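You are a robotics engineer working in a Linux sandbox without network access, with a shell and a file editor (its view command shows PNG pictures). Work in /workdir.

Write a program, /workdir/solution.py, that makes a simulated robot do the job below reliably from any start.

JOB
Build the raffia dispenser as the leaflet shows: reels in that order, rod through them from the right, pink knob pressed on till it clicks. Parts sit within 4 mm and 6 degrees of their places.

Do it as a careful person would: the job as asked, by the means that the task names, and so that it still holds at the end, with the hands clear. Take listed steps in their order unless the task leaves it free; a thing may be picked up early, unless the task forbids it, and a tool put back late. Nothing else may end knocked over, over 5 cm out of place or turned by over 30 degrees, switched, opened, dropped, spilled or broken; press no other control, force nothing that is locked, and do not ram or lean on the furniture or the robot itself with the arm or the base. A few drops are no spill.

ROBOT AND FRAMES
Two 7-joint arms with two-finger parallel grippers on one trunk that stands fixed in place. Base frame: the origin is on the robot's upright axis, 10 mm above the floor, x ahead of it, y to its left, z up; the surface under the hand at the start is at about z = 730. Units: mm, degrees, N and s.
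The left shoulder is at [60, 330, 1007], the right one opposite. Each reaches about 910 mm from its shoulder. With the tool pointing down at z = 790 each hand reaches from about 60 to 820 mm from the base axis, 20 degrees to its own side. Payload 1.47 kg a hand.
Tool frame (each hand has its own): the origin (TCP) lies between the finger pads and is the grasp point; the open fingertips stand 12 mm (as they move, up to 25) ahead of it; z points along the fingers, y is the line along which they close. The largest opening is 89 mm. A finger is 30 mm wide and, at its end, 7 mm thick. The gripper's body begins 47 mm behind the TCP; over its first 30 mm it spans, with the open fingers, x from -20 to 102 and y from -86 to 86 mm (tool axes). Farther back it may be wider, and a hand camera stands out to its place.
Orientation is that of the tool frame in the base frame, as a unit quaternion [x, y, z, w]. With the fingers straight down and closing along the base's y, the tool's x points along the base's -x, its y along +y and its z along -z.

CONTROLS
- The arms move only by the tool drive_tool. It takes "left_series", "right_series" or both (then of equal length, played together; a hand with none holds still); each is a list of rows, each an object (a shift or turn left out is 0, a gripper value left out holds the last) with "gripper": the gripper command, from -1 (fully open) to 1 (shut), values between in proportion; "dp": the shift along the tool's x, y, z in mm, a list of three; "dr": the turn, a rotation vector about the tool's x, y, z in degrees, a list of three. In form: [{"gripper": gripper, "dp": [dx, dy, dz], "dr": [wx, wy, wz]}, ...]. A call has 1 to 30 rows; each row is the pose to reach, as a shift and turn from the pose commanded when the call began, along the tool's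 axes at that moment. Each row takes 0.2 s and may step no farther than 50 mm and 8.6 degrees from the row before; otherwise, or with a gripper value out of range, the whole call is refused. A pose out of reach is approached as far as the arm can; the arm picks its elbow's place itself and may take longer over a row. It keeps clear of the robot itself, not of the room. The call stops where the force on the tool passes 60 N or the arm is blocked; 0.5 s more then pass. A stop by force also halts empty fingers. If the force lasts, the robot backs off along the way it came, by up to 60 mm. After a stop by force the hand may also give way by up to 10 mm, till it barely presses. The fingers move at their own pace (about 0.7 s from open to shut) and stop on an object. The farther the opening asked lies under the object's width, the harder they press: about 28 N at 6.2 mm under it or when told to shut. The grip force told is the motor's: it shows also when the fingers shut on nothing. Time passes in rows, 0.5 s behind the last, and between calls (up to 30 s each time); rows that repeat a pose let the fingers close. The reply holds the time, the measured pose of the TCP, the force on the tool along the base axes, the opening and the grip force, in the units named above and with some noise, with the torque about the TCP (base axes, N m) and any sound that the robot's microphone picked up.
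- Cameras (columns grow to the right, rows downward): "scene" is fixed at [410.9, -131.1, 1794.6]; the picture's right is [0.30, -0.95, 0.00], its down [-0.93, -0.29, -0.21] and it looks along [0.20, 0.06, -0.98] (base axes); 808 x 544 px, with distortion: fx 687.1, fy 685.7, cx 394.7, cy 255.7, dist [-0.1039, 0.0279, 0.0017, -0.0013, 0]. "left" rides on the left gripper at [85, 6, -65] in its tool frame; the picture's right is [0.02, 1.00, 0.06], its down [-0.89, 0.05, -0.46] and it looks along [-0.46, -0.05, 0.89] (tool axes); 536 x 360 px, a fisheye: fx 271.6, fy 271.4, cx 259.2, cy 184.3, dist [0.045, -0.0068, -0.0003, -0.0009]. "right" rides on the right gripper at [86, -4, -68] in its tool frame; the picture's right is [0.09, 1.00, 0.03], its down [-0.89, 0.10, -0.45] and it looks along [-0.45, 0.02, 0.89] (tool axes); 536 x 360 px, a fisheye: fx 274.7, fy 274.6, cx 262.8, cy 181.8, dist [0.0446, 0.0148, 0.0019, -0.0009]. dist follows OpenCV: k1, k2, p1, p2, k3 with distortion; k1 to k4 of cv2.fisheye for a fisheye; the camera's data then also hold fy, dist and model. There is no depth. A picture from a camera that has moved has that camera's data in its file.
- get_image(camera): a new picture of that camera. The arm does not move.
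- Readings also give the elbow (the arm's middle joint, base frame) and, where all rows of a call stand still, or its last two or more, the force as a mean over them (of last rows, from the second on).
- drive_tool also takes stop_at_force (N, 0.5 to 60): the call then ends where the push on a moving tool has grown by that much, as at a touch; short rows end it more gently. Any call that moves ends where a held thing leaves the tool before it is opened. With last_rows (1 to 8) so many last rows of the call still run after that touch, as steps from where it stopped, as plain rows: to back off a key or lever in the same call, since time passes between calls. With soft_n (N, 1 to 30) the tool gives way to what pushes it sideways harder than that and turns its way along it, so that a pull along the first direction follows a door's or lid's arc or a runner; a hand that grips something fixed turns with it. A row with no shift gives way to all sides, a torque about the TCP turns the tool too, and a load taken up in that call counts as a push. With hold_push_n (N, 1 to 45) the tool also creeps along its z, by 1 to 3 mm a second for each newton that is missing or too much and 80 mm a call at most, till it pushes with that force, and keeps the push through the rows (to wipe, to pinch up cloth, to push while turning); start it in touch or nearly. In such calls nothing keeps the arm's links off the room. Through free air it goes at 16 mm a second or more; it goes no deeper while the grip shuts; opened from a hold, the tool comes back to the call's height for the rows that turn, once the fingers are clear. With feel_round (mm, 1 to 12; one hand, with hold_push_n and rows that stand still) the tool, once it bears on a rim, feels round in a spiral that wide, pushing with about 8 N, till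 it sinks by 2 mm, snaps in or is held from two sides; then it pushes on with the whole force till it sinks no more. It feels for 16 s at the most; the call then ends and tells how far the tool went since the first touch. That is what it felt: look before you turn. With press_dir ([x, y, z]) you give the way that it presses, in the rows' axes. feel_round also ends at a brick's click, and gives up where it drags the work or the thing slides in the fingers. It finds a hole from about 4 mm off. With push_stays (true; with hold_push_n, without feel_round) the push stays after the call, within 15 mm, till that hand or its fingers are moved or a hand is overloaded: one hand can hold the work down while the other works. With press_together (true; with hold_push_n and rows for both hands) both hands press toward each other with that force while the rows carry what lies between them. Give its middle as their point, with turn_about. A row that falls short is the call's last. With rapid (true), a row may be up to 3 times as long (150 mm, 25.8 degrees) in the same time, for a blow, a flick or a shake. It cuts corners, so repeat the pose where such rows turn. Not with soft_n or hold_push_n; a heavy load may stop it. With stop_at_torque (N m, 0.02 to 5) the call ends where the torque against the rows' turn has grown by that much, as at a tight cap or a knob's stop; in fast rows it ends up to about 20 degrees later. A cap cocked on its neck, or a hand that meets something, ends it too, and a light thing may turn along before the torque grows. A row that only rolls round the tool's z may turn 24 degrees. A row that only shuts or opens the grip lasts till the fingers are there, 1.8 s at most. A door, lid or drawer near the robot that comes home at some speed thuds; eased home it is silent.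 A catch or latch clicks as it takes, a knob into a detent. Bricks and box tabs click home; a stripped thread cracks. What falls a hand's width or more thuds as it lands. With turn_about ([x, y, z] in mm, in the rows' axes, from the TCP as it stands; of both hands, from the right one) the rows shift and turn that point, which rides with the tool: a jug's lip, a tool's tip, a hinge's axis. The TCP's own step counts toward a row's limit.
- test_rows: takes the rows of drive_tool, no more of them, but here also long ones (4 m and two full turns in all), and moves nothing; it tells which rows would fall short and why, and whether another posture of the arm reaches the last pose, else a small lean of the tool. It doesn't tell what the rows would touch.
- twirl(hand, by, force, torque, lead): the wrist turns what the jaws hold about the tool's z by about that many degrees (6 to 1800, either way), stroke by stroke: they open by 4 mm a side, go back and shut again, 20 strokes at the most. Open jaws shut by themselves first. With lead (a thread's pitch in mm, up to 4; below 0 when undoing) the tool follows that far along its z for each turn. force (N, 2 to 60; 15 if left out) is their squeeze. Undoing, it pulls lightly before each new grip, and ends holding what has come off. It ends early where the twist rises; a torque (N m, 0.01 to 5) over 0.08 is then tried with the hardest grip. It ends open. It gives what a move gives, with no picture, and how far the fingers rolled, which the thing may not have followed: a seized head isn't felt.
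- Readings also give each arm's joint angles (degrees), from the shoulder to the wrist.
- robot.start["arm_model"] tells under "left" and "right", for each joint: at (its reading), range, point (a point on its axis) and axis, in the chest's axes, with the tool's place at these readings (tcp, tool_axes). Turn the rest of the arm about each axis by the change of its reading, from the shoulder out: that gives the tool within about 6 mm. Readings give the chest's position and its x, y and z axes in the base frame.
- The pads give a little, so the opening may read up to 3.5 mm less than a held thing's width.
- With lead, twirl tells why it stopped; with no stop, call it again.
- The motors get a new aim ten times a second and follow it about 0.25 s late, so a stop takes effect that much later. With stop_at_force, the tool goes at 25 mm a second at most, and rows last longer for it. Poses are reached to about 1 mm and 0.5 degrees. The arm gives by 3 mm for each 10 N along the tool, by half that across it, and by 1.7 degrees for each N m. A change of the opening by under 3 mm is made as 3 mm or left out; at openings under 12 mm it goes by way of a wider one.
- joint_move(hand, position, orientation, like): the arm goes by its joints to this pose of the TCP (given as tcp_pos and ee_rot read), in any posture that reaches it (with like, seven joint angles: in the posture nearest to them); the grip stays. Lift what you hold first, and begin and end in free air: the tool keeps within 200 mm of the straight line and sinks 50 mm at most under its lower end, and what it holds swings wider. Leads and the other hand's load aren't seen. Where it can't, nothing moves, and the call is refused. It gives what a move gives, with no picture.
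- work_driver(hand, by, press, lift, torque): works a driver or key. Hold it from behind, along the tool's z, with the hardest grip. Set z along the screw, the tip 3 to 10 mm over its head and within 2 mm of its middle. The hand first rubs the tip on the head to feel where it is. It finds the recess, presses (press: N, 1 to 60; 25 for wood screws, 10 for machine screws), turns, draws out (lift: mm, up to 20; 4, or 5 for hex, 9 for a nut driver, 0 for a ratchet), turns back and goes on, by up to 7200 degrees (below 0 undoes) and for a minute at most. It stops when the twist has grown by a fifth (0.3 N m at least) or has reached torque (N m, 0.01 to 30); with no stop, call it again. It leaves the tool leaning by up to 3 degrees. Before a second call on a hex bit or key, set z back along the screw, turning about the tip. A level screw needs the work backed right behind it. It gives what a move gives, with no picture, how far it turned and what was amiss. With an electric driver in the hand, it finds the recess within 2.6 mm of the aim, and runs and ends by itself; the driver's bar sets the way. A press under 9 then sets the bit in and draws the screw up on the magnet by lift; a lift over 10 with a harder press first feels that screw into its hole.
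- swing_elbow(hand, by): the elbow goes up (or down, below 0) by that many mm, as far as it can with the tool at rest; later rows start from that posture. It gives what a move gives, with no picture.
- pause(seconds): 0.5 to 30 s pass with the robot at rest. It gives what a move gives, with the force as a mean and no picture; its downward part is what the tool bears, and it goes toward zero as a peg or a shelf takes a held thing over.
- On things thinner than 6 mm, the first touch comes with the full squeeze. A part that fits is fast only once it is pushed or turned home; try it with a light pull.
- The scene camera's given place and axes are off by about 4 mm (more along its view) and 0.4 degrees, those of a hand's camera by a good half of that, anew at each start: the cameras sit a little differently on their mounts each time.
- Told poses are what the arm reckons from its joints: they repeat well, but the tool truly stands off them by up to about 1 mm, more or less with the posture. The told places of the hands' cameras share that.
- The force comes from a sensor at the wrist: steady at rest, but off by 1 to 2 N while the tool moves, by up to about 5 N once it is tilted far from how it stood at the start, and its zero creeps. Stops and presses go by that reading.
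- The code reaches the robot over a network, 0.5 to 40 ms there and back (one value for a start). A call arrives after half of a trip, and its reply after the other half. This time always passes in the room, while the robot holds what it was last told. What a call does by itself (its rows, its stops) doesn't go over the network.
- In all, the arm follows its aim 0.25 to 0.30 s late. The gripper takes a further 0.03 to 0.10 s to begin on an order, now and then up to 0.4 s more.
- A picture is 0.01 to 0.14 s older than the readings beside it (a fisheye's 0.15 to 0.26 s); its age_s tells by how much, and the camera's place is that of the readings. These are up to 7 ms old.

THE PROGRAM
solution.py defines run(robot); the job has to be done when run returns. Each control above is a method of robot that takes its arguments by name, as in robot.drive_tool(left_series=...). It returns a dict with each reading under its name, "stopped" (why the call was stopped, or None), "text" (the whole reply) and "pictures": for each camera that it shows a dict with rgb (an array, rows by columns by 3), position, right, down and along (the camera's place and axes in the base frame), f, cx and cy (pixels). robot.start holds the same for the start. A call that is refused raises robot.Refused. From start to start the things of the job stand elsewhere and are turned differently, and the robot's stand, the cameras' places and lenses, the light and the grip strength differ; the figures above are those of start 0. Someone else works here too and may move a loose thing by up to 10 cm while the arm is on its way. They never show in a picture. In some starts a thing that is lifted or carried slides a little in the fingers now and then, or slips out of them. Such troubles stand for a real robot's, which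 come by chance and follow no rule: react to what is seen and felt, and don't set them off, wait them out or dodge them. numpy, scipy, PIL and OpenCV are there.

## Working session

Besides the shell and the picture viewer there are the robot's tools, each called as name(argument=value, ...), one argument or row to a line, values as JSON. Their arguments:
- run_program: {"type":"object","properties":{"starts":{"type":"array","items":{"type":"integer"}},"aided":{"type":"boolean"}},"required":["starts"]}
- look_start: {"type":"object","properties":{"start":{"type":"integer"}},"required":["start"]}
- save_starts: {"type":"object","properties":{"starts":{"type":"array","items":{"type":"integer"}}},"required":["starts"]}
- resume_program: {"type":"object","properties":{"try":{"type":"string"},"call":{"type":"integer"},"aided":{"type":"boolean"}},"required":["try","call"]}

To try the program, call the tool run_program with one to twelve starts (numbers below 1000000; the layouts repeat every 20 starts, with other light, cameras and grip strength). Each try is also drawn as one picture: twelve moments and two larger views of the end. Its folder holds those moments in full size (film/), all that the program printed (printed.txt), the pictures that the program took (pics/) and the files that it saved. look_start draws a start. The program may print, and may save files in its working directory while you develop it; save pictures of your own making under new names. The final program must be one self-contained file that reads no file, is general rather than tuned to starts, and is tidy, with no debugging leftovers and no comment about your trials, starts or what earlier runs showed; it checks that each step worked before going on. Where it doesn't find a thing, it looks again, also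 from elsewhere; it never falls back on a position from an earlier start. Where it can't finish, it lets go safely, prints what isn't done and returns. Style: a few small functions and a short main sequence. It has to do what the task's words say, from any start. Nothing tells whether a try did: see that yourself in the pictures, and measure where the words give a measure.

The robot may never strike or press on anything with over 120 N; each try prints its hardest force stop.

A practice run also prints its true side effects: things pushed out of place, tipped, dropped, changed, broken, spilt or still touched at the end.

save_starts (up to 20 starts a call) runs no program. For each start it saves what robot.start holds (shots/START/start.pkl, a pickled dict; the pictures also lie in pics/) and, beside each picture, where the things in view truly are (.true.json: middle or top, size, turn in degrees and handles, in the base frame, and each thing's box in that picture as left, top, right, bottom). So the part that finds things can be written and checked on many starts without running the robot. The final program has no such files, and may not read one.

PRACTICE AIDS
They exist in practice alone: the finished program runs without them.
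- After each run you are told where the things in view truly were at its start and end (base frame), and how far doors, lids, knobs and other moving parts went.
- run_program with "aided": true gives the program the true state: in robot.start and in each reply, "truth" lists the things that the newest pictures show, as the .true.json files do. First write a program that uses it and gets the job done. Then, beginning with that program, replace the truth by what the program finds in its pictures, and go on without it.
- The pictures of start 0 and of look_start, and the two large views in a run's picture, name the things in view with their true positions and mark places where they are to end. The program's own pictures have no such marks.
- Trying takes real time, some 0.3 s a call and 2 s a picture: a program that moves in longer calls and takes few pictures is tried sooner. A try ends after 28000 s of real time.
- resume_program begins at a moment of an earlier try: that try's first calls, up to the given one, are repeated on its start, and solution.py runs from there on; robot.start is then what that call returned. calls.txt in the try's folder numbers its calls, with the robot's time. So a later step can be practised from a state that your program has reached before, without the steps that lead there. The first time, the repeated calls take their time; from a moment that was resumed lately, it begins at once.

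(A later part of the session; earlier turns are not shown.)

```bash
cd /workdir && cat dev/sol.py
```

```text
"""Builds the raffia dispenser: uprights, reels in the leaflet's order, rod, knob."""
from collections import namedtuple
from copy import copy
from functools import partial
from itertools import permutations, product

import cv2
import numpy as np
from numpy.linalg import inv, norm
from scipy.spatial.transform import Rotation

X, Y, Z = np.eye(3)
BENCH = 762
SLOT_Y, BAY_PITCH, AXIS_HEIGHT, PLATE_THICKNESS = 86.1, 30.6, 31.5, 15.4


class Failure(Exception):
    pass


Fit = namedtuple("Fit", "pose scale support")


def shift(x=0.0, y=0.0, z=0.0):
    pose = np.eye(4)
    pose[:3, 3] = x, y, z
    return pose


def turn(degrees):
    pose = np.eye(4)
    pose[:3, :3] = Rotation.from_rotvec(degrees, degrees=True).as_matrix()
    return pose


def angles(pose):
    return Rotation.from_matrix(pose[:3, :3]).as_rotvec(degrees=True)


def at(pose):
    return pose[:3, 3]


def apply(pose, points):
    return np.asarray(points) @ pose[:3, :3].T + at(pose)


def unit(vectors):
    return vectors / (norm(vectors, axis=-1, keepdims=True) + 1e-12)


def grid(reach, step, *axes):
    steps = np.arange(-reach, reach + step / 2, step)
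    return np.stack(np.meshgrid(*[steps] * len(axes)), -1).reshape(-1, len(axes)) @ np.array(axes)


# ---- outlines

def line(start, end, count):
    start, way = np.array(start, float), np.subtract(end, start)
    return np.c_[start + np.outer(np.arange(count) + 0.5, way) / count, np.tile(unit(way), (count, 1))]


def circle(y, radius, count):
    angle = (np.arange(count) + 0.5) * 2 * np.pi / count
    cos, sin = np.cos(angle), np.sin(angle)
    return np.c_[radius * cos, np.full(count, y), radius * sin, -sin, np.zeros(count), cos]


def rim(eye, y, radius, count, face=0):
    edges = circle(y, radius, count)
    if face * (eye[1] - y) > 0.1 * norm(eye):
        return edges
    return edges[edges[:, [0, 2]] @ eye[[0, 2]] > radius ** 2]


def flanks(eye, start, end, radius, count):
    spread = np.arccos(min(radius / np.hypot(eye[0], eye[2]), 1))
    sides = np.arctan2(eye[2], eye[0]) + np.array([-spread, spread])
    return [line((x, start, z), (x, end, z), count) for x, z in radius * np.c_[np.cos(sides), np.sin(sides)]]


def hidden(eye, points, box):
    cuts = (np.array(box) - eye) / (points - eye + 1e-9)[..., None, :]
    return cuts.min(-2).max(-1).clip(0) < cuts.max(-2).min(-1).clip(max=1)


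def finger_outline(eye):
    edges = []
    for side, tip, back, outer in (-1, 11.45, -14.9, 51.8), (1, 10.35, -13.3, 52.5):
        pad = side * 44.4
        edges += [line((-12, pad, tip), (10, pad, tip), 12), line((back, pad, -16), (back, pad, 8), 12),
                  line((15, side * 47.6, 11.15), (15, side * 50.6, 11.15), 4),
                  line((15, side * outer, -3), (15, side * outer, 9), 8)]
    return edges


def plate_outline(eye):
    edges = []
    for side in -1, 1:
        z = -PLATE_THICKNESS * (side * eye[0] > 45)
        edges.append(line((side * 45, -101, z), (side * 45, 101, z), 36))
        z = -PLATE_THICKNESS * (side * eye[1] > 107.5)
        edges += [line((x * 23, side * 107.5, z), (x * 39, side * 107.5, z), 8) for x in (-1, 1)]
    return edges


def base_outline(fitted, eye):
    edges = plate_outline(eye)
    for side in -1, 1:
        if side * eye[0] > 42:
            edges += [line((side * x, -76, z), (side * x, 76, z), 12) for x, z in ((25.9, 0), (26.1, 14.2), (22.1, 14.3))]
        if side * eye[1] > 70:
            middle = side * SLOT_Y
            edges += [line((-13, y, 0), (13, y, 0), 10) for y in (middle - 5.3, middle + 5.3)]
            edges += [line((x, middle - 4, 0), (x, middle + 4, 0), 4) for x in (-14.3, 14.3)]
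    edges = np.vstack(edges)
    for part in fitted:
        place = np.array([0, part.y, AXIS_HEIGHT])
        edges = edges[~hidden(eye - place, edges[:, :3] - place, part.box)]
        if part.name == "upright":
            edges = np.vstack([edges, np.vstack(upright_outline(eye - place)) + [*place, 0, 0, 0]])
    return [edges]


def upright_outline(eye):
    edges, crown = [], np.array([0, 0, 7.4, 0, 0, 0])
    for side in -1, 1:
        y, facing = side * 5, side * eye[1] - 5 > 0.1 * norm(eye)
        arch = rim(eye - crown[:3], y, 23.7, 40, side)
        edges.append(arch[arch[:, 2] > 0] + crown)
        edges += [line((x, y, -30), (x, y, 6), 10) for x in (-23.7, 23.7) if facing or eye[0] / x > 1]
        if facing:
            edges += [circle(y, 5.65, 14), line((-23, y, -AXIS_HEIGHT), (23, y, -AXIS_HEIGHT), 8)]
        if side * eye[0] > 24:
            edges.append(line((side * 23.7, -4, -AXIS_HEIGHT), (side * 23.7, 4, -AXIS_HEIGHT), 4))
    return edges + [flank + crown for flank in flanks(eye - crown[:3], -4, 4, 23.7, 4) if flank[0, 2] > 0]


def reel_outline(eye):
    return [rim(eye, side * 13.05, 26.85, 48, side) for side in (-1, 1)] + flanks(eye, -10, 10, 25.3, 8)


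def rod_outline(eye):
    collar = rim(eye, -87.4, 10.7, 24, 1)
    return (flanks(eye, -82, 104, 5.1, 50) + flanks(eye, -108, -89, 10.8, 6)
            + [collar[~hidden(eye, collar[:, :3], [(-6, -87, -6), (6, 110, 6)])],
               rim(eye, -110.3, 9.8, 16, -1), rim(eye, 110.3, 2.5, 8, 1)])


def knob_outline(eye):
    cap = circle(-11.2, 9.6, 28)
    edges = flanks(eye, -8, 11, 10.9, 8) + [rim(eye, 12, 10.9, 28, 1)]
    edges.append(cap[(cap[:, [0, 2]] @ eye[[0, 2]] > 0) == (eye[1] > -11)])
    if eye[1] - 12 > 0.3 * norm(eye):
        edges.append(circle(10.7, 5.2, 12))
    return edges


# ---- seeing

def camera_pose(picture):
    pose = shift(*picture["position"])
    pose[:3, :3] = Rotation.from_matrix(np.array([picture[k] for k in ("right", "down", "along")]).T).as_matrix()
    return pose


def fingertip(opening):
    return np.sqrt(55 ** 2 - (opening / 2 - 9) ** 2) - 30.3


class View:
    def __init__(self, picture, camera, tool, opening):
        self.camera, self.tool = camera, tool
        pad, tip = opening / 2, fingertip(opening)
        self.obstacles = [(tool @ turn(yaw * Z), box) for yaw in (0, 180) for box in (
            [(-15, pad, -99), (15, pad + 9, tip)], [(-18, max(pad - 4, 0), -99), (18, 90, tip - 38)])]
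        self.focal = np.array([picture["f"], picture["fy"]])
        self.centre = np.array([picture["cx"], picture["cy"]])
        self.distortion = np.array(picture["dist"], float)
        self.rgb = np.asarray(picture["rgb"], np.float32)

    def silhouette(self, patch):
        """The same view with nothing in it but the patch."""
        twin = copy(self)
        twin.rgb = np.zeros_like(self.rgb)
        twin.rgb[patch[:, 1], patch[:, 0]] = 30
        twin.rgb = cv2.GaussianBlur(twin.rgb, (0, 0), 1)
        return twin

    def pixels(self, points):
        local = apply(inv(self.camera), points)
        angle = np.arctan2(norm(local[..., :2], axis=-1), local[..., 2])
        bent = angle * np.polyval(np.r_[self.distortion[::-1], 1], angle ** 2)
        return unit(local[..., :2]) * bent[..., None] * self.focal + self.centre

    def ground(self, pixels, height):
        bent = ((np.reshape(pixels, (-1, 1, 2)) - self.centre) / self.focal)
        flat = cv2.fisheye.undistortPoints(bent, np.eye(3), self.distortion)[:, 0]
        rays = np.c_[flat, np.ones(len(flat))] @ self.camera[:3, :3].T
        return at(self.camera) + rays * (height - at(self.camera)[2]) / np.minimum(rays[:, 2:], -1e-3)

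    def shows(self, points):
        pixels = self.pixels(points)
        clear = ((pixels > 5) & (pixels < np.array(self.rgb.shape[1::-1]) - 6)).all(-1)
        clear &= norm((pixels - self.centre) / self.focal, axis=-1) < 1.03
        for pose, box in self.obstacles:
            clear &= ~hidden(apply(inv(pose), at(self.camera)), apply(inv(pose), points), box)
        return clear


def sample(image, pixels, method=cv2.INTER_LINEAR):
    return cv2.remap(image, pixels.astype(np.float32), None, method, borderMode=cv2.BORDER_REPLICATE)


def trace(view, outline, pose, scale):
    edges = np.vstack(outline(apply(inv(pose), at(view.camera)) / scale))
    if outline is not finger_outline:
        edges = edges[view.shows(apply(pose, edges[:, :3] * scale))]
    points = edges[:, :3] * scale
    along = unit(view.pixels(apply(pose, points + 0.1 * edges[:, 3:])) - view.pixels(apply(pose, points)))
    return points, along @ [[0, 1], [-1, 0]]


def search(view, outline, poses, shifts, scale):
    found, slopes = [], np.gradient(cv2.GaussianBlur(np.log(view.rgb + 30), (0, 0), 1.3), axis=(1, 0))
    for pose in poses:
        points, across = trace(view, outline, pose, scale)
        if len(points) < 12:
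            continue
        pixels = view.pixels(apply(pose, points) + shifts[:, None])
        slope = sum(sample(slopes[i], pixels) * across[:, i, None] for i in (0, 1))
        scores = np.tanh(norm(slope, axis=-1) / 0.08).sum(1) / (len(points) + 10)
        found.append((scores.max(), shift(*shifts[scores.argmax()]) @ pose))
    return sorted(found, key=lambda entry: -entry[0])


def nearest_edges(view, pixels, across, span):
    steps = np.arange(-span - 1, span + 1.1, 0.5)
    lines = pixels[:, None] + across[:, None] * steps[:, None]
    along = (across @ [[0, 1], [-1, 0]])[:, None]
    profile = np.mean([sample(view.rgb, lines + k * along, cv2.INTER_CUBIC) for k in range(-2, 3)], 0)
    slope = norm(profile[:, 3:] - profile[:, :-3], axis=2) / 1.5
    best = slope.argmax(1)
    inner = np.clip(best, 1, slope.shape[1] - 2)
    before, peak, after = (slope[np.arange(len(best)), inner + k] for k in (-1, 0, 1))
    offset = steps[inner] + 0.75 + 0.25 * (before - after) / (before - 2 * peak + after - 1e-6)
    return np.where((best == inner) & (peak > 2.5), offset, np.nan)


def edge_rates(view, pose, points, across):
    """How fast each edge point crosses the picture as the part shifts, turns, grows or the camera swivels."""
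    tool = inv(pose) @ view.tool
    motions = [X, Y, Z] + [np.cross(np.radians(axis), points) for axis in (X, Y, Z)] + [points / 100]
    motions += [np.cross(points - at(tool), np.radians(axis)) for axis in tool[:3, :3].T]
    pixels = view.pixels(apply(pose, points))
    return np.transpose([((view.pixels(apply(pose, points + motion / 10)) - pixels) * across).sum(1) * 10
                         for motion in motions])


def refine(views, outline, pose, scale, freedom, spans=(4, 3, 2, 2)):
    """freedom: expected error along and about the part's axes (mm, degrees), in size (per cent), in camera aim."""
    freedom = np.r_[freedom, np.zeros(10 - len(freedom))]
    total, support = np.zeros(10), 0.0
    for span in spans:
        rates, offsets = [], []
        for view in views:
            points, across = trace(view, outline, pose, scale)
            if len(points) >= 12:
                rates.append(edge_rates(view, pose, points, across))
                offsets.append(nearest_edges(view, view.pixels(apply(pose, points)), across, span))
        if not rates:
            return Fit(pose, scale, 0.0)
        offsets = np.concatenate(offsets)
        found = np.isfinite(offsets)
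        rates, offsets, step = np.vstack(rates)[found] * freedom, offsets[found], np.zeros(10)
        for width in np.geomspace(span, span / 5, 8):
            weighted = rates.T / (1 + ((offsets - rates @ step) / width) ** 2)
            step = np.linalg.solve(weighted @ rates + np.eye(10), weighted @ offsets - total)
        support = (abs(offsets - rates @ step) < 0.9).sum() / len(found)
        total, step = total + step, step * freedom
        pose, scale = pose @ shift(*step[:3]) @ turn(step[3:6]), scale * (1 + step[6] / 100)
        for view in views:
            view.camera = view.tool @ turn(step[7:]) @ inv(view.tool) @ view.camera
    return Fit(pose, scale, support)


def match(view, outline, poses, shifts, scale, freedom):
    fits = [refine([view], outline, pose, scale, freedom) for _, pose in search(view, outline, poses, shifts, scale)[:3]]
    return max(fits, key=lambda fit: fit.support, default=Fit(poses[0], scale, 0.0))


def tints(view, reference):
    """Each pixel's colour against a reference colour, as a complex number: hue is its angle, strength its size."""
    red, green, blue = np.moveaxis(np.log((cv2.GaussianBlur(view.rgb, (0, 0), 1) + 5) / (reference + 5)), 2, 0)
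    return red - (green + blue) / 2 + 0.866j * (green - blue)


def patches(view, reference, colour, least=25):
    tint, (low, high, weakest) = tints(view, reference), COLOURS[colour]
    mask = ((np.angle(tint, deg=True) - low) % 360 < high - low) & (abs(tint) > weakest) & (view.rgb.max(2) > 18)
    count, labels, stats, _ = cv2.connectedComponentsWithStats(mask.astype(np.uint8))
    return [np.argwhere(labels == i)[:, ::-1] for i in range(1, count) if stats[i, cv2.CC_STAT_AREA] >= least]


INKS = {"red": 1.0 + 0.05j, "yellow": 0.8 + 0.8j, "green": 0.5j, "blue": -0.27 - 0.3j, "purple": 0.28 - 0.4j}
COLOURS = {"red": (-10, 16, 0.7), "yellow": (43, 65, 0.7), "green": (80, 140, 0.3), "blue": (190, 240, 0.3),
           "purple": (-90, -48, 0.3), "pink": (-40, -3, 0.25), "wood": (22, 46, 0.37), "brown": (5, 42, 0.25)}


def board_colour(view):
    """The bluest of what lies under the hand: the board, which serves as the reference for all colours."""
    table = grid(150, 10, X, 2 * Y) + (at(view.tool)[0] + 50, at(view.tool)[1], BENCH)
    colours = sample(view.rgb, view.pixels(table[view.shows(table)])[None])[0]
    blueness = (colours[:, 2] + 5) / (colours[:, 0] + 5)
    return np.median(colours[blueness >= np.percentile(blueness, 75)], 0)


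def footprint(view, patch, height):
    """The patch as a rectangle at that height: its pose, with y along it, its length and its width."""
    (x, y), sides, angle = cv2.minAreaRect(view.ground(patch, height)[:, :2].astype(np.float32))
    yaw = (angle + (0 if sides[0] > sides[1] else 90)) % 180 - 90
    return shift(x, y, height) @ turn(yaw * Z), max(sides), min(sides)


def spot_base(view, height=BENCH, scales=(0.88, 0.95, 1.02), fitted=()):
    """The base, as the brown patch that has its silhouette, or None."""
    fits, freedom = [], (9, 9, 0, 0, 0, 3, 5 * (len(scales) > 1))
    for patch in patches(view, board_colour(view), "brown", 800):
        pose, length, width = footprint(view, patch, height)
        if 170 < length < 310 and 70 < width < 160:
            poses, shape = [pose @ turn(yaw * Z) for yaw in range(-12, 13, 3)], view.silhouette(patch)
            fits += [match(shape, plate_outline, poses, grid(30, 2.5, X, Y), scale, freedom) for scale in scales]
    for fit in sorted(fits, key=lambda fit: -fit.support):
        if fit.support > 0.5 and len(trace(view, plate_outline, fit.pose, fit.scale)[0]) > 70:
            return refine([view], partial(base_outline, fitted), fit.pose, fit.scale, freedom)
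    return None


# ---- moving

DOWN = turn(180 * Y)
POSTURES = {"left": [45, -40, -35, 130, -25, 90, -135], "right": [-60, 40, 90, 115, -50, 70, -135]}


def facing(yaw, lean=0.0, side=0.0):
    return turn(side * X) @ turn(-lean * Y) @ turn(yaw * Z) @ DOWN


class Hand:
    def __init__(self, robot, side):
< truncated lines 353-449 >
... poses, else the one that does least."""
        return min(options, key=lambda option: max(625, *[self.stretch(shift(z=60) @ pose) for pose in poses(option)]))


# ---- the job

Part = namedtuple("Part", "name colour y outline length width rest box aside slide")
UPRIGHT = Part("upright", "wood", SLOT_Y, upright_outline, 70, 10, 32, [(-25, -7, -46), (25, 7, 32)],
               (0, -45, 60), (1.5, 0.3, 4, 0.3, 1.5, 0.3))
REEL = Part("reel", None, 0, reel_outline, 52, 54, 14.3, [(-28, -14, -28), (28, 14, 28)],
            (0, -25, 65), (0.3, 1.5, 4, 2, 0, 0.3))
ROD = Part("rod", "wood", -4, rod_outline, 221, 22, 4.7, [(-11, -112, -11), (11, 112, 11)],
           (0, 95, 100), (0.3, 2, 4, 3, 0, 0.5))
KNOB = Part("knob", "pink", 104.6, knob_outline, 26, 22, -0.4, [(-12, -13, -12), (12, 13, 12)],
            (0, 35, 70), (0.3, 0.7, 4, 0.5, 0, 0.3))
STATIONS = {"upright": (10, 100, 0), "reel": (-30, 170, 0), "rod": (-70, -230, -20), "knob": (-125, 110, 60)}


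class Site:
    """The base's pose, the kit's size and the parts fitted so far."""

    def __init__(self, pose, scale):
        self.pose, self.scale, self.fitted = pose, scale, []

    def place(self, x, y, z):
        return self.pose @ shift(*np.multiply((x, y, z), self.scale))

    def seat(self, part):
        return self.place(0, part.y, AXIS_HEIGHT) @ turn(180 * Z * (part.name == "knob"))

    def height(self, z):
        return at(self.pose)[2] + z * self.scale

    def local(self, points):
        return apply(inv(self.pose), points) / self.scale

    def board_colour(self, view):
        points = apply(self.place(-40, 0, -PLATE_THICKNESS), grid(130, 5, X, 2.9 * Y))
        return np.median(sample(view.rgb, view.pixels(points[view.shows(points)])[None])[0], 0)

    def follow(self, view, height=0.0):
        """Updates the base's pose; tells whether it still stood where it was."""
        fit = refine([view], partial(base_outline, self.fitted), self.pose, self.scale, (1, 1, height, 0, 0, 0.3))
        print("follow", at(inv(self.pose) @ fit.pose), angles(inv(self.pose) @ fit.pose)[2].round(2), round(fit.support, 2))
        if fit.support > 0.55:
            self.pose = fit.pose
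        return fit.support > 0.55


def survey(hand, rough):
    """Measures the base from several sides, which also gives the kit's size and the camera's aim."""
    hand.unfold(rough @ shift(0, 0, 230) @ facing(0, 15))
    views = [hand.look(), hand.look_from(rough @ shift(10, 0, 110) @ facing(0))]
    fits = [spot_base(view) for view in views]
    if None in fits:
        raise Failure("the base is not where it seemed to be")
    system = np.vstack([np.c_[np.eye(3), (at(view.camera) - at(fit.pose)) / fit.scale] for view, fit in zip(views, fits)])
    *middle, scale = np.linalg.lstsq(system, np.concatenate([at(view.camera) for view in views]), rcond=None)[0]
    pose = shift(*middle) @ turn(angles(fits[-1].pose))
    views += [hand.look_from(pose @ shift(30, y, 92) @ facing(0)) for y in (-82, 82)]
    fit = refine(views, partial(base_outline, ()), pose, scale, (5, 5, 5, 0, 0, 2, 3, 0.3, 0.3, 0.3), (7, 5, 3, 2, 2))
    print("site", at(fit.pose), angles(fit.pose), fit.scale, fit.support)
    if fit.support < 0.65:
        raise Failure("the views of the base do not agree")
    hand.mount = inv(views[0].tool) @ views[0].camera
    return Site(fit.pose, fit.scale)


def colour_rows(view, site):
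    """Each way to read five reels in a row behind the board, from left to right, with its misfit."""
    board = site.board_colour(view)
    tint = tints(view, board)
    greens, blues = ([patch.mean(0) for patch in patches(view, board, colour, 12)] for colour in ("green", "blue"))
    for green, blue, order in product(greens, blues, permutations(INKS)):
        pitch = (blue - green) / (order.index("blue") - order.index("green"))
        spots = np.round(green + np.outer(np.arange(5) - order.index("green"), pitch))
        if 6 < norm(pitch) < 40 and (spots >= 0).all() and (spots < tint.shape[::-1]).all():
            ahead, left, _ = site.local(view.ground(spots, site.height(0))).T
            if ahead.min() > 115 and left[0] > left[-1]:
                columns, rows = spots.astype(int).T
                yield abs(tint[rows, columns] - [INKS[name] for name in order]).mean(), order


def read_leaflet(hand, site):
    for y in -40, 60, -140:
        readings = sorted(colour_rows(hand.look_from(site.place(0, y, 200) @ facing(0, 20)), site))
        print("leaflet", [(round(float(m), 2), "".join(c[0] for c in o)) for m, o in readings[:6]])
        if readings and readings[0][0] < 0.3:
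            return readings[0][1]
    raise Failure("the order of the reels could not be read from the leaflet")


def spot(view, site, part):
    fits = []
    for patch in patches(view, site.board_colour(view), part.colour):
        pose, length, _ = footprint(view, patch, site.height(part.rest))
        ahead, left, _ = site.local(at(pose))
        if not 0.55 < length / part.length < 1.7 or ahead > 125 or abs(ahead) < 55 and abs(left) < 125:
            continue
        poses = [shift(*at(pose)) @ turn(angles(site.pose))]
        fits.append(match(view, part.outline, poses, grid(24, 1.5, X, Y), site.scale, (3, 3, 0.5, 0, 0, 3)))
        print("  spot", part.name, site.local(at(fits[-1].pose)), round(fits[-1].support, 2), round(length))
    least = 0.65 if part.colour == "wood" else 0.35
    return sorted([fit.pose for fit in fits if fit.support > least], key=lambda pose: norm(site.local(at(pose))))


def grips(site, part):
    """Poses of the tool in the part's frame, the most upright first."""
    s = site.scale
    if part.name == "upright":
        return [shift(z=15 * s) @ facing(0, lean) @ shift(z=-15) for lean in range(0, 33, 4)]
    if part.name == "reel":
        return [shift(y=-1.5) @ facing(-90, tilt / 2, tilt) @ shift(z=-11) for tilt in range(0, 22, 3)]
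    if part.name == "rod":
        return [shift(y=-87.4 * s - 17) @ facing(-90, lean) @ shift(z=-13) for lean in range(0, 21, 4)]
    return [shift(y=12 * s - 20) @ facing(90) @ shift(z=-20.5)]


def find(hand, site, part):
    for x, y, yaw in [STATIONS[part.name]] * 2:
        hand.rise(site.height(130))
        view = hand.look_from(site.place(x, y, 190) @ facing(yaw), 89)
        for pose in spot(view, site, part)[:2]:
            grip = hand.easiest(grips(site, part), lambda grip: [pose @ grip, site.seat(part) @ grip])
            close = hand.look_from(pose @ shift(*part.aside) @ grip, part.width + 24)
            fit = match(close, part.outline, [pose], grid(12, 1, X, Y), site.scale, (3, 3, 0.5, 0, 0, 3))
            print("close", part.name, site.local(at(fit.pose)), angles(inv(site.pose) @ fit.pose), round(fit.support, 2))
            if fit.support > (0.65 if part.colour == "wood" else 0.4):
                return fit.pose, grip
    raise Failure("the %s %s is nowhere to be seen" % (part.colour, part.name))


class Load:
    """A part in the fingers. grip is the tool's pose in the part's frame."""

    def __init__(self, hand, site, part):
        self.hand, self.site, self.part = hand, site, part
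        pose, self.grip = find(hand, site, part)
        self.home = inv(site.pose) @ pose
        hand.move(shift(z=45) @ pose @ self.grip)
        hand.move(shift(z=12) @ pose @ self.grip, 15)
        hand.drive(pose @ self.grip, 4, stop_at_force=8)
        hand.grip(0)
        if abs(hand.opening - part.width * site.scale) > 3.5:
            raise Failure("the fingers missed the " + part.name)
        view = hand.look()
        fit = refine([view], part.outline, view.tool @ inv(self.grip), site.scale, part.slide)
        self.seen = inv(view.tool) @ fit.pose
        print("gripped", part.name, at(self.grip @ self.seen), angles(self.grip @ self.seen), round(fit.support, 2))
        hand.rise(at(hand.aim)[2] + 18, 6)

    def goal(self):
        return self.site.seat(self.part) @ self.grip

    def look(self):
        """A picture, from which any slide of the part in the fingers is taken into account."""
        view = self.hand.look()
        pose, part = view.tool @ self.seen, self.part
        fit = refine([view], part.outline, pose, self.site.scale, part.slide)
        slid = match(view, part.outline, [pose], grid(6, 0.5, Z, view.tool[:3, 0] / 3) - 4 * Z, self.site.scale, part.slide)
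        for f in fit, slid:
            print("held", part.name, at(inv(pose) @ f.pose), angles(inv(pose) @ f.pose), round(f.support, 2))
        slide = inv(pose) @ (slid if slid.support > fit.support + 0.05 else fit).pose
        if norm(apply(slide, part.box) - part.box, axis=1).max() > 2:
            self.seen, self.grip = self.seen @ slide, inv(slide) @ self.grip
        view.obstacles.append((view.tool @ self.seen, np.multiply(part.box, self.site.scale)))
        return view

    def insert(self, way, clear, depth, force, nudges, slack=2.5):
        """Feeds the part home from clear mm away. Where it catches, it backs out and tries a little to the side."""
        way, nudges = (np.array(vectors) @ self.site.pose[:3, :3].T for vectors in (way, nudges))
        for nudge in nudges:
            self.hand.move(shift(*(nudge - clear * way)) @ self.goal(), 8)
            short = self.hand.feel(shift(*nudge) @ self.goal(), force)
            print("insert", self.part.name, nudge, round(short, 1))
            if short > slack:
                self.look()
                short = (at(self.goal()) - at(self.hand.pose)) @ way
            if short <= slack or self.hand.snapped:
                return
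            clear = max(depth, short) + 4
            self.hand.move(shift(*(short - clear) * way) @ self.hand.aim, 5)
        raise Failure("the %s does not go home" % self.part.name)

    def release(self):
        self.hand.grip(self.part.width + 14)
        self.hand.rise(self.site.height(130))


def check_seated(view, site, part):
    seat = site.seat(part)
    fit = refine([view], part.outline, seat, site.scale, (2, 2, 1, 1, 0, 1))
    print("check", part.name, at(inv(seat) @ fit.pose), angles(inv(seat) @ fit.pose), round(fit.support, 2))


def set_down(hand, site, part):
    """Stands an upright in its slot or a reel in its bay."""
    load = Load(hand, site, part)
    over = 88 if part.name == "upright" else 78
    hand.rise(at(load.goal())[2] + over, 20)
    hand.move(shift(z=over) @ load.goal(), 25)
    if part.name == "upright":
        hand.move(shift(z=50) @ load.goal(), 25)
    site.follow(load.look())
    if part.name == "upright":
        load.insert(-Z, 40, 13, 10, [0 * Y, -1.2 * Y, 1.2 * Y, 2 * X, -2 * X, -2.2 * Y, 2.2 * Y, 4 * X, -4 * X], 4)
    else:
        load.insert(-Z, 64, 17, 7, np.outer([0, -1.5, 1.5, -3, 3], Y), 4)
    load.release()
    check_seated(hand.look(), site, part)


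def thread_rod(hand, site):
    load = Load(hand, site, ROD)
    hand.rise(at(load.goal())[2] + 10, 10)
    clear = 204 * site.scale
    hand.move(site.seat(ROD) @ shift(0, -clear - 12, 10) @ load.grip, 20)
    load.look()
    load.insert(Y, clear, 0, 4, [0 * Z, 3 * Z, -3 * Z, 6 * Z, 3 * X, -3 * X, -6 * Z])
    site.follow(load.look())
    load.release()
    check_seated(hand.look(), site, ROD)


def squeeze(hands, homes, along, step):
    """Moves the hands a step toward each other, and steers both so that the rod between them stays in its place."""
    drift, goals = (at(hands[0].pose) - homes[0]) @ along, []
    for hand, home in zip(hands, homes):
        miss = home - at(hand.pose)
        goals.append(shift(*(0.6 * miss - (0.6 * (miss @ along + drift) + hand.outward * step) * along)) @ hand.aim)
    reply = hands[0].robot.drive_tool(**{hand.side + "_series": hand.rows(goal, 50) for hand, goal in zip(hands, goals)})
    for hand, goal in zip(hands, goals):
        hand.note(reply)
        hand.aim = hand.pose if reply["stopped"] else goal
    print("press", np.array([hand.force @ along for hand in hands]), *[at(hand.pose) - home for hand, home in zip(hands, homes)])


def press_together(hands, along, force):
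    """Presses till the knob snaps on or the force is reached, and eases off again."""
    homes = [at(hand.pose) for hand in hands]

    def push():
        return max(hand.force @ along * hand.outward for hand in hands)

    for _ in range(40):
        if not hands[1].snapped and push() < force:
            squeeze(hands, homes, along, 1)
    for _ in range(20):
        if push() > 2.5:
            squeeze(hands, homes, along, -min(3, push() / 3))


def press_knob(right, left, site):
    right.move(site.place(0, -240, 140) @ facing(-90), opening=0)
    own = copy(site)
    load = Load(left, own, KNOB)
    roll = left.easiest([turn(lean * Y) for lean in range(0, 31, 5)], lambda roll: [site.seat(KNOB) @ roll @ load.grip])
    load.grip, load.seen = roll @ load.grip, load.seen @ inv(roll)
    along = site.pose[:3, 1]
    left.rise(site.height(130))
    left.move(shift(*(80 * Z + 60 * along)) @ load.goal(), 25)
    left.move(shift(*(60 * Z - 10 * along)) @ load.goal(), 25)
    own.follow(load.look(), 1)
    left.move(shift(*(60 * Z + 24 * along)) @ load.goal(), 25)
    head = site.seat(ROD) @ shift(y=-111 * site.scale - 15)
    back = right.easiest([head @ facing(-90, lean) @ shift(z=-15) for lean in range(0, 31, 5)], lambda pose: [pose])
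    right.move(shift(*(80 * Z - 12 * along)) @ back)
    right.move(shift(*-12 * along) @ back, 15)
    print("head", right.feel(back, 2, 2))
    left.snapped = False
    load.insert(-Y, 24, 16, 3, [0 * Z, 2.5 * Z, -2.5 * Z, 2.5 * X, -2.5 * X, 5 * Z], 5)
    press_together((right, left), along, 10)
    left.grip(36)
    left.move(shift(*26 * along) @ left.aim, 10)
    if not left.snapped:
        pusher = left.aim @ shift(z=6)
        left.move(pusher, opening=0)
        left.grip(0)
        print("pusher", left.feel(shift(*-14 * along) @ pusher, 3, 2))
        press_together((right, left), along, 48)
    for hand in right, left:
        hand.move(shift(*10 * hand.outward * along) @ hand.aim, 10)
        hand.rise(site.height(130))
    left.move(site.place(-100, 400, 220) @ facing(200))
    if not left.snapped:
        raise Failure("the knob did not click")


def run(robot):
    right, left = Hand(robot, "right"), Hand(robot, "left")
    first = right.view(robot.start["pictures"]["right"])
    print("calibrated", right.calibrate(first), left.calibrate(left.view(robot.start["pictures"]["left"])))
    rough = spot_base(first).pose
    left.unfold(shift(320, at(rough)[1] + 600, 1060) @ facing(30))
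    site = survey(right, rough)
    order = read_leaflet(right, site)
    reels = [REEL._replace(colour=colour, y=(2 - bay) * BAY_PITCH) for bay, colour in enumerate(order)]
    for part in [UPRIGHT._replace(y=-SLOT_Y), UPRIGHT] + reels:
        set_down(right, site, part)
        site.fitted.append(part)
    robot.keep("reels", right, left, site)
    thread_rod(right, site)
    site.fitted.append(ROD)
    robot.keep("rod", right, left, site)
    press_knob(right, left, site)
    return right, left, site
```

```bash
cd /workdir && cat solution.py && cat dev/wrap.py dev/rl.py dev/t2.py dev/ed.py dev/pp.py dev/slides.py dev/cam.py; ls
```

```text
import sys,pickle,traceback; sys.path.insert(0,'/workdir/dev')
import sol
from sol import *
from wrap import Log,restore
def run(robot):
    robot=Log(robot); out=sys.stdout; sys.stdout=open('out.txt','w')
    try:
        R,L,site=sol.run(robot)
        R.look_from(site.place(10,0,130)@facing(0),89)
        R.look_from(site.place(10,100,110)@facing(0))
        R.look_from(site.place(10,-100,110)@facing(0))
    except Failure as e: print('FAIL',e,file=out)
    except Exception: print(traceback.format_exc()[-400:],file=out)
    finally: robot.save(); sys.stdout.close(); sys.stdout=out
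import numpy as np, pickle, time
np.set_printoptions(precision=2,suppress=True,linewidth=200)
KNOWN=('clock','left_','right_','chest','left joints','right joints','taken')
class Log:
    def __init__(s,robot):
        s._r=robot; s.start=robot.start; s.Refused=robot.Refused; s.n=0; s.log=[('start',{},robot.start)]; s.last=robot.start
    def __getattr__(s,name):
        f=getattr(s._r,name)
        def g(**k):
            try: r=f(**k)
            except s.Refused as e:
                print('  REFUSED',name,e); s.log.append((name,k,str(e))); raise
            s.n+=1; s.log.append((name,k,r)); s.last=r
            if name=='get_image': print(f'  #{s.n} pic {k["camera"]}'); return r
            if name=='pause' and 'heard' not in r['text'] and 'sound' not in r['text']: return r
            hs=[h for h in('left','right') if h+'_series' in k or k.get('hand')==h or name=='pause']
            ex=' | '.join(l for l in r['text'].split('\n') if not l.startswith(KNOWN))
            print(f'  #{s.n} {name[:5]} t{r.get("clock")}',*[f"{h[0]} {r[h+'_tcp_pos']} F{r[h+'_force']} o{r[h+'_opening']} g{r[h+'_gripper_force']} j{[round(v) for v in r[h+'_joint angles']]}".replace(', ',',') for h in hs if h+'_force' in r],ex)
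            return r
        return g
    def save(s): pickle.dump(s.log,open('log.pkl','wb'))
    def keep(s,name,R,L,site):
        print('KEEP',name,s.n); pickle.dump((R.mount,R.told_mount,R.shoulder,L.mount,L.told_mount,L.shoulder,site),open(name+'.pkl','wb'))
def restore(robot,path):
    import sol
    d=pickle.load(open(path,'rb')); hs=[]
    for side,(m,t,sh) in ('right',d[:3]),('left',d[3:6]):
        h=sol.Hand.__new__(sol.Hand); h.robot=robot; h.side=side; h.snapped=False; h.outward=1 if side=='left' else -1
        h.note(robot.pause(seconds=.5)); h.aim=h.pose; h.mount,h.told_mount,h.shoulder=m,t,sh; hs.append(h)
    return hs[0],hs[1],d[6]
from sol import *; import pickle,types,glob,sys; from ortho import sheet
np.set_printoptions(precision=2,suppress=True,linewidth=200)
class Run:
    def __init__(s,n,k='*'):
        s.dir=glob.glob('/workdir/runs/%03d_start%s'%(n,k))[0]; s.log=[l for l in pickle.load(open(s.dir+'/log.pkl','rb')) if not isinstance(l[2],str)]; st=s.log[0][2]; s.h={}
        for side in('left','right'):
            h=s.h[side]=Hand(types.SimpleNamespace(start=st),side); h.calibrate(h.view(st['pictures'][side]))
    def view(s,i,side=None):
        side=side or s.log[i][1].get('camera','right'); h=s.h[side]
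        for l in s.log[:i+1]:
            if side+'_tcp_pos' in l[2]: h.note(l[2])
        return h.view(s.log[i][2]['pictures'][side])
    def pics(s): return [i for i,l in enumerate(s.log) if l[0]=='get_image']
def show(v,outline,pose,scale,k=3,pad=25,g=.7,txt=''):
    pts,ac=trace(v,outline,pose,scale); uv=v.pixels(apply(pose,pts)); h,w=v.rgb.shape[:2]
    if len(pts)<2: return v.rgb.astype(np.uint8)
    x0,y0=np.clip(uv.min(0)-pad,0,[w-20,h-20]).astype(int); x1,y1=np.clip(uv.max(0)+pad,20,[w,h]).astype(int)
    im=cv2.resize((255*(v.rgb[y0:y1,x0:x1]/255.)**g).astype(np.uint8),None,fx=k,fy=k,interpolation=cv2.INTER_CUBIC)
    d=nearest_edges(v,uv,ac,2)
    for u,e in zip(uv,d): cv2.circle(im,tuple(np.round(((u-[x0,y0]+.5)*k-.5)*16).astype(int)),16,(0,255,0) if abs(e)<.7 else (255,0,0),-1,cv2.LINE_AA,4)
    cv2.putText(im,txt,(3,14),0,.5,(255,255,0))
    return im
from rl import *
import time,json; from cam import truth
for s in range(20):
    st=pickle.load(open(f'/workdir/shots/{s}/start.pkl','rb')); out=[]
    for side in 'right','left':
        h=Hand(types.SimpleNamespace(start=st),side); v=h.view(st['pictures'][side]); h.calibrate(v); t=time.time(); f=spot_base(v)
        b=[x for x in truth(s) if x['name']=='dispenser base'][0]
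        out+=[f and ((at(f.pose)-b['centre'])[:2],round((angles(f.pose)[2]-b['yaw'])%180-90,1).item(),round(f.support,2).item()),round(time.time()-t,1)]
    print(s,*out)
for k in 0,1,10,14,3,4:
    r=Run(10,k); v=[r.view(i) for i in r.pics()[:4]]; fits=[spot_base(w) for w in v[:2]]
    system = np.vstack([np.c_[np.eye(3), (at(view.camera) - at(fit.pose)) / fit.scale] for view, fit in zip(v, fits)])
    *middle, scale = np.linalg.lstsq(system, np.concatenate([at(view.camera) for view in v[:2]]), rcond=None)[0]
    pose = shift(*middle) @ turn(angles(fits[-1].pose))
    fit = refine(v, partial(base_outline, ()), pose, scale, (5, 5, 5, 0, 0, 2, 3, 0.3, 0.3, 0.3), (7, 5, 3, 2, 2))
    T={t['name']:t for t in r.log[0][2]['truth']}
    print(k,np.array([f.support for f in fits]),round(scale,3),round(fit.scale,4),round(T['raffia dispenser project board']['size'][0]/840,4),at(fit.pose),fit.support)
s=open('/workdir/dev/sol.py').read()
def rep(a,b):
    global s
    assert s.count(a)==1,(s.count(a),a)
    s=s.replace(a,b)
def repall(a,b):
    global s
    assert a in s,a
    s=s.replace(a,b)
def between(a,b,new):
    global s
    i=s.index(a); j=s.index(b,i) if b else len(s)
    s=s[:i]+new+s[j:]
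def save():
    compile(s,'sol.py','exec'); open('/workdir/dev/sol.py','w').write(s)
from rl import *
r=Run(int(sys.argv[1])); k=float(sys.argv[2]); ims=[]
for i in map(int,sys.argv[3:]):
    i=min(r.pics(),key=lambda j:abs(j-i))
    im=list(r.log[i][2]['pictures'].values())[0]['rgb']
    im=cv2.resize((255*(np.array(im)/255.)**.75).astype(np.uint8),None,fx=k,fy=k,interpolation=cv2.INTER_CUBIC); cv2.putText(im,str(i),(3,14),0,.5,(255,255,0)); ims.append(im)
sheet(ims)
from rl import *
for d in sorted(glob.glob('/workdir/runs/%03d_*'%int(sys.argv[1]))):
    r=Run(int(sys.argv[1]),d.split('start')[-1]); ref={}; pos={}; print(d)
    for i,(n,k,rep) in enumerate(r.log):
        for side,h in r.h.items():
            if side+'_tcp_pos' in rep: h.note(rep); h.g=rep[side+'_gripper_force']
            if h.g<5: ref.pop(side,None)
        if n!='get_image': continue
        h=r.h[k['camera']]
        if h.g>5 and h.opening>3:
            c=[t for t in rep['truth'] if any(w in t['name'] for w in(['reel'] if h.opening>40 else ['upright'] if h.opening<14 else ['knob'] if h.side=='left' else ['rod']))]
            if not c: continue
            t=min(c,key=lambda t:norm(t['centre']-at(h.pose))); p=apply(inv(h.pose),t['centre'])
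            if h.side not in ref: ref[h.side]=p
            elif norm(p-ref[h.side])>1.5: print(' ',i,t['name'],ref[h.side],p-ref[h.side],t['yaw'],t['tilt'],t['foot_top_z'])
import numpy as np, cv2, json, pickle
from PIL import Image
def K(p): return np.array([[p['f'],0,p['cx']],[0,p.get('fy',p['f']),p['cy']],[0,0,1.]])
def axes(p): return np.array([p['right'],p['down'],p['along']],float)
def project(p,P):
    P=np.asarray(P,float); sh=P.shape[:-1]
    c=(P.reshape(-1,3)-p['position'])@axes(p).T
    d=np.asarray(p['dist'],float)
    if p['model']=='fisheye':
        r=np.hypot(c[:,0],c[:,1])+1e-9; th=np.arctan2(r,c[:,2]); t2=th*th
        k=th*(1+t2*(d[0]+t2*(d[1]+t2*(d[2]+t2*d[3]))))/r
        x,y=c[:,0]*k,c[:,1]*k
    else:
        a,b=c[:,0]/c[:,2],c[:,1]/c[:,2]; r2=a*a+b*b
        k=1+r2*(d[0]+r2*(d[1]+r2*d[4]))
        x=a*k+2*d[2]*a*b+d[3]*(r2+2*a*a); y=b*k+d[2]*(r2+2*b*b)+2*d[3]*a*b
    return np.stack([p['f']*x+p['cx'],p['fy']*y+p['cy']],-1).reshape(sh+(2,))
def rays(p,uv):
    uv=np.asarray(uv,float).reshape(-1,1,2); d=np.asarray(p['dist'],float)
    n=cv2.fisheye.undistortPoints(uv,K(p),d) if p['model']=='fisheye' else cv2.undistortPoints(uv,K(p),d)
    r=np.c_[n.reshape(-1,2),np.ones(len(n))]@axes(p)
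    return r/np.linalg.norm(r,axis=1,keepdims=True)
def onz(p,uv,z):
    r=rays(p,uv); o=np.asarray(p['position'],float)
    return o+r*((z-o[2])/r[:,2])[:,None]
def load(path):
    p=json.load(open(path.replace('.png','.json'))); p['rgb']=np.array(Image.open(path).convert('RGB'))
    for k in('position','right','down','along','dist'): p[k]=np.array(p[k],float)
    return p
def sample(p,P,img=None):
    uv=project(p,P).astype(np.float32)
    return cv2.remap(p['rgb'] if img is None else img,uv[...,0],uv[...,1],cv2.INTER_CUBIC)
def truth(s):
    T={}
    for c in ['scene','left','right']:
        for x in json.load(open(f'/workdir/shots/{s}/pics/000_{c}.true.json'))['things']:
            T[(x['name'],tuple(x.get('centre',[0])))]=x
    return list(T.values())
dev
pics
runs
shots
solution.py
start0
```

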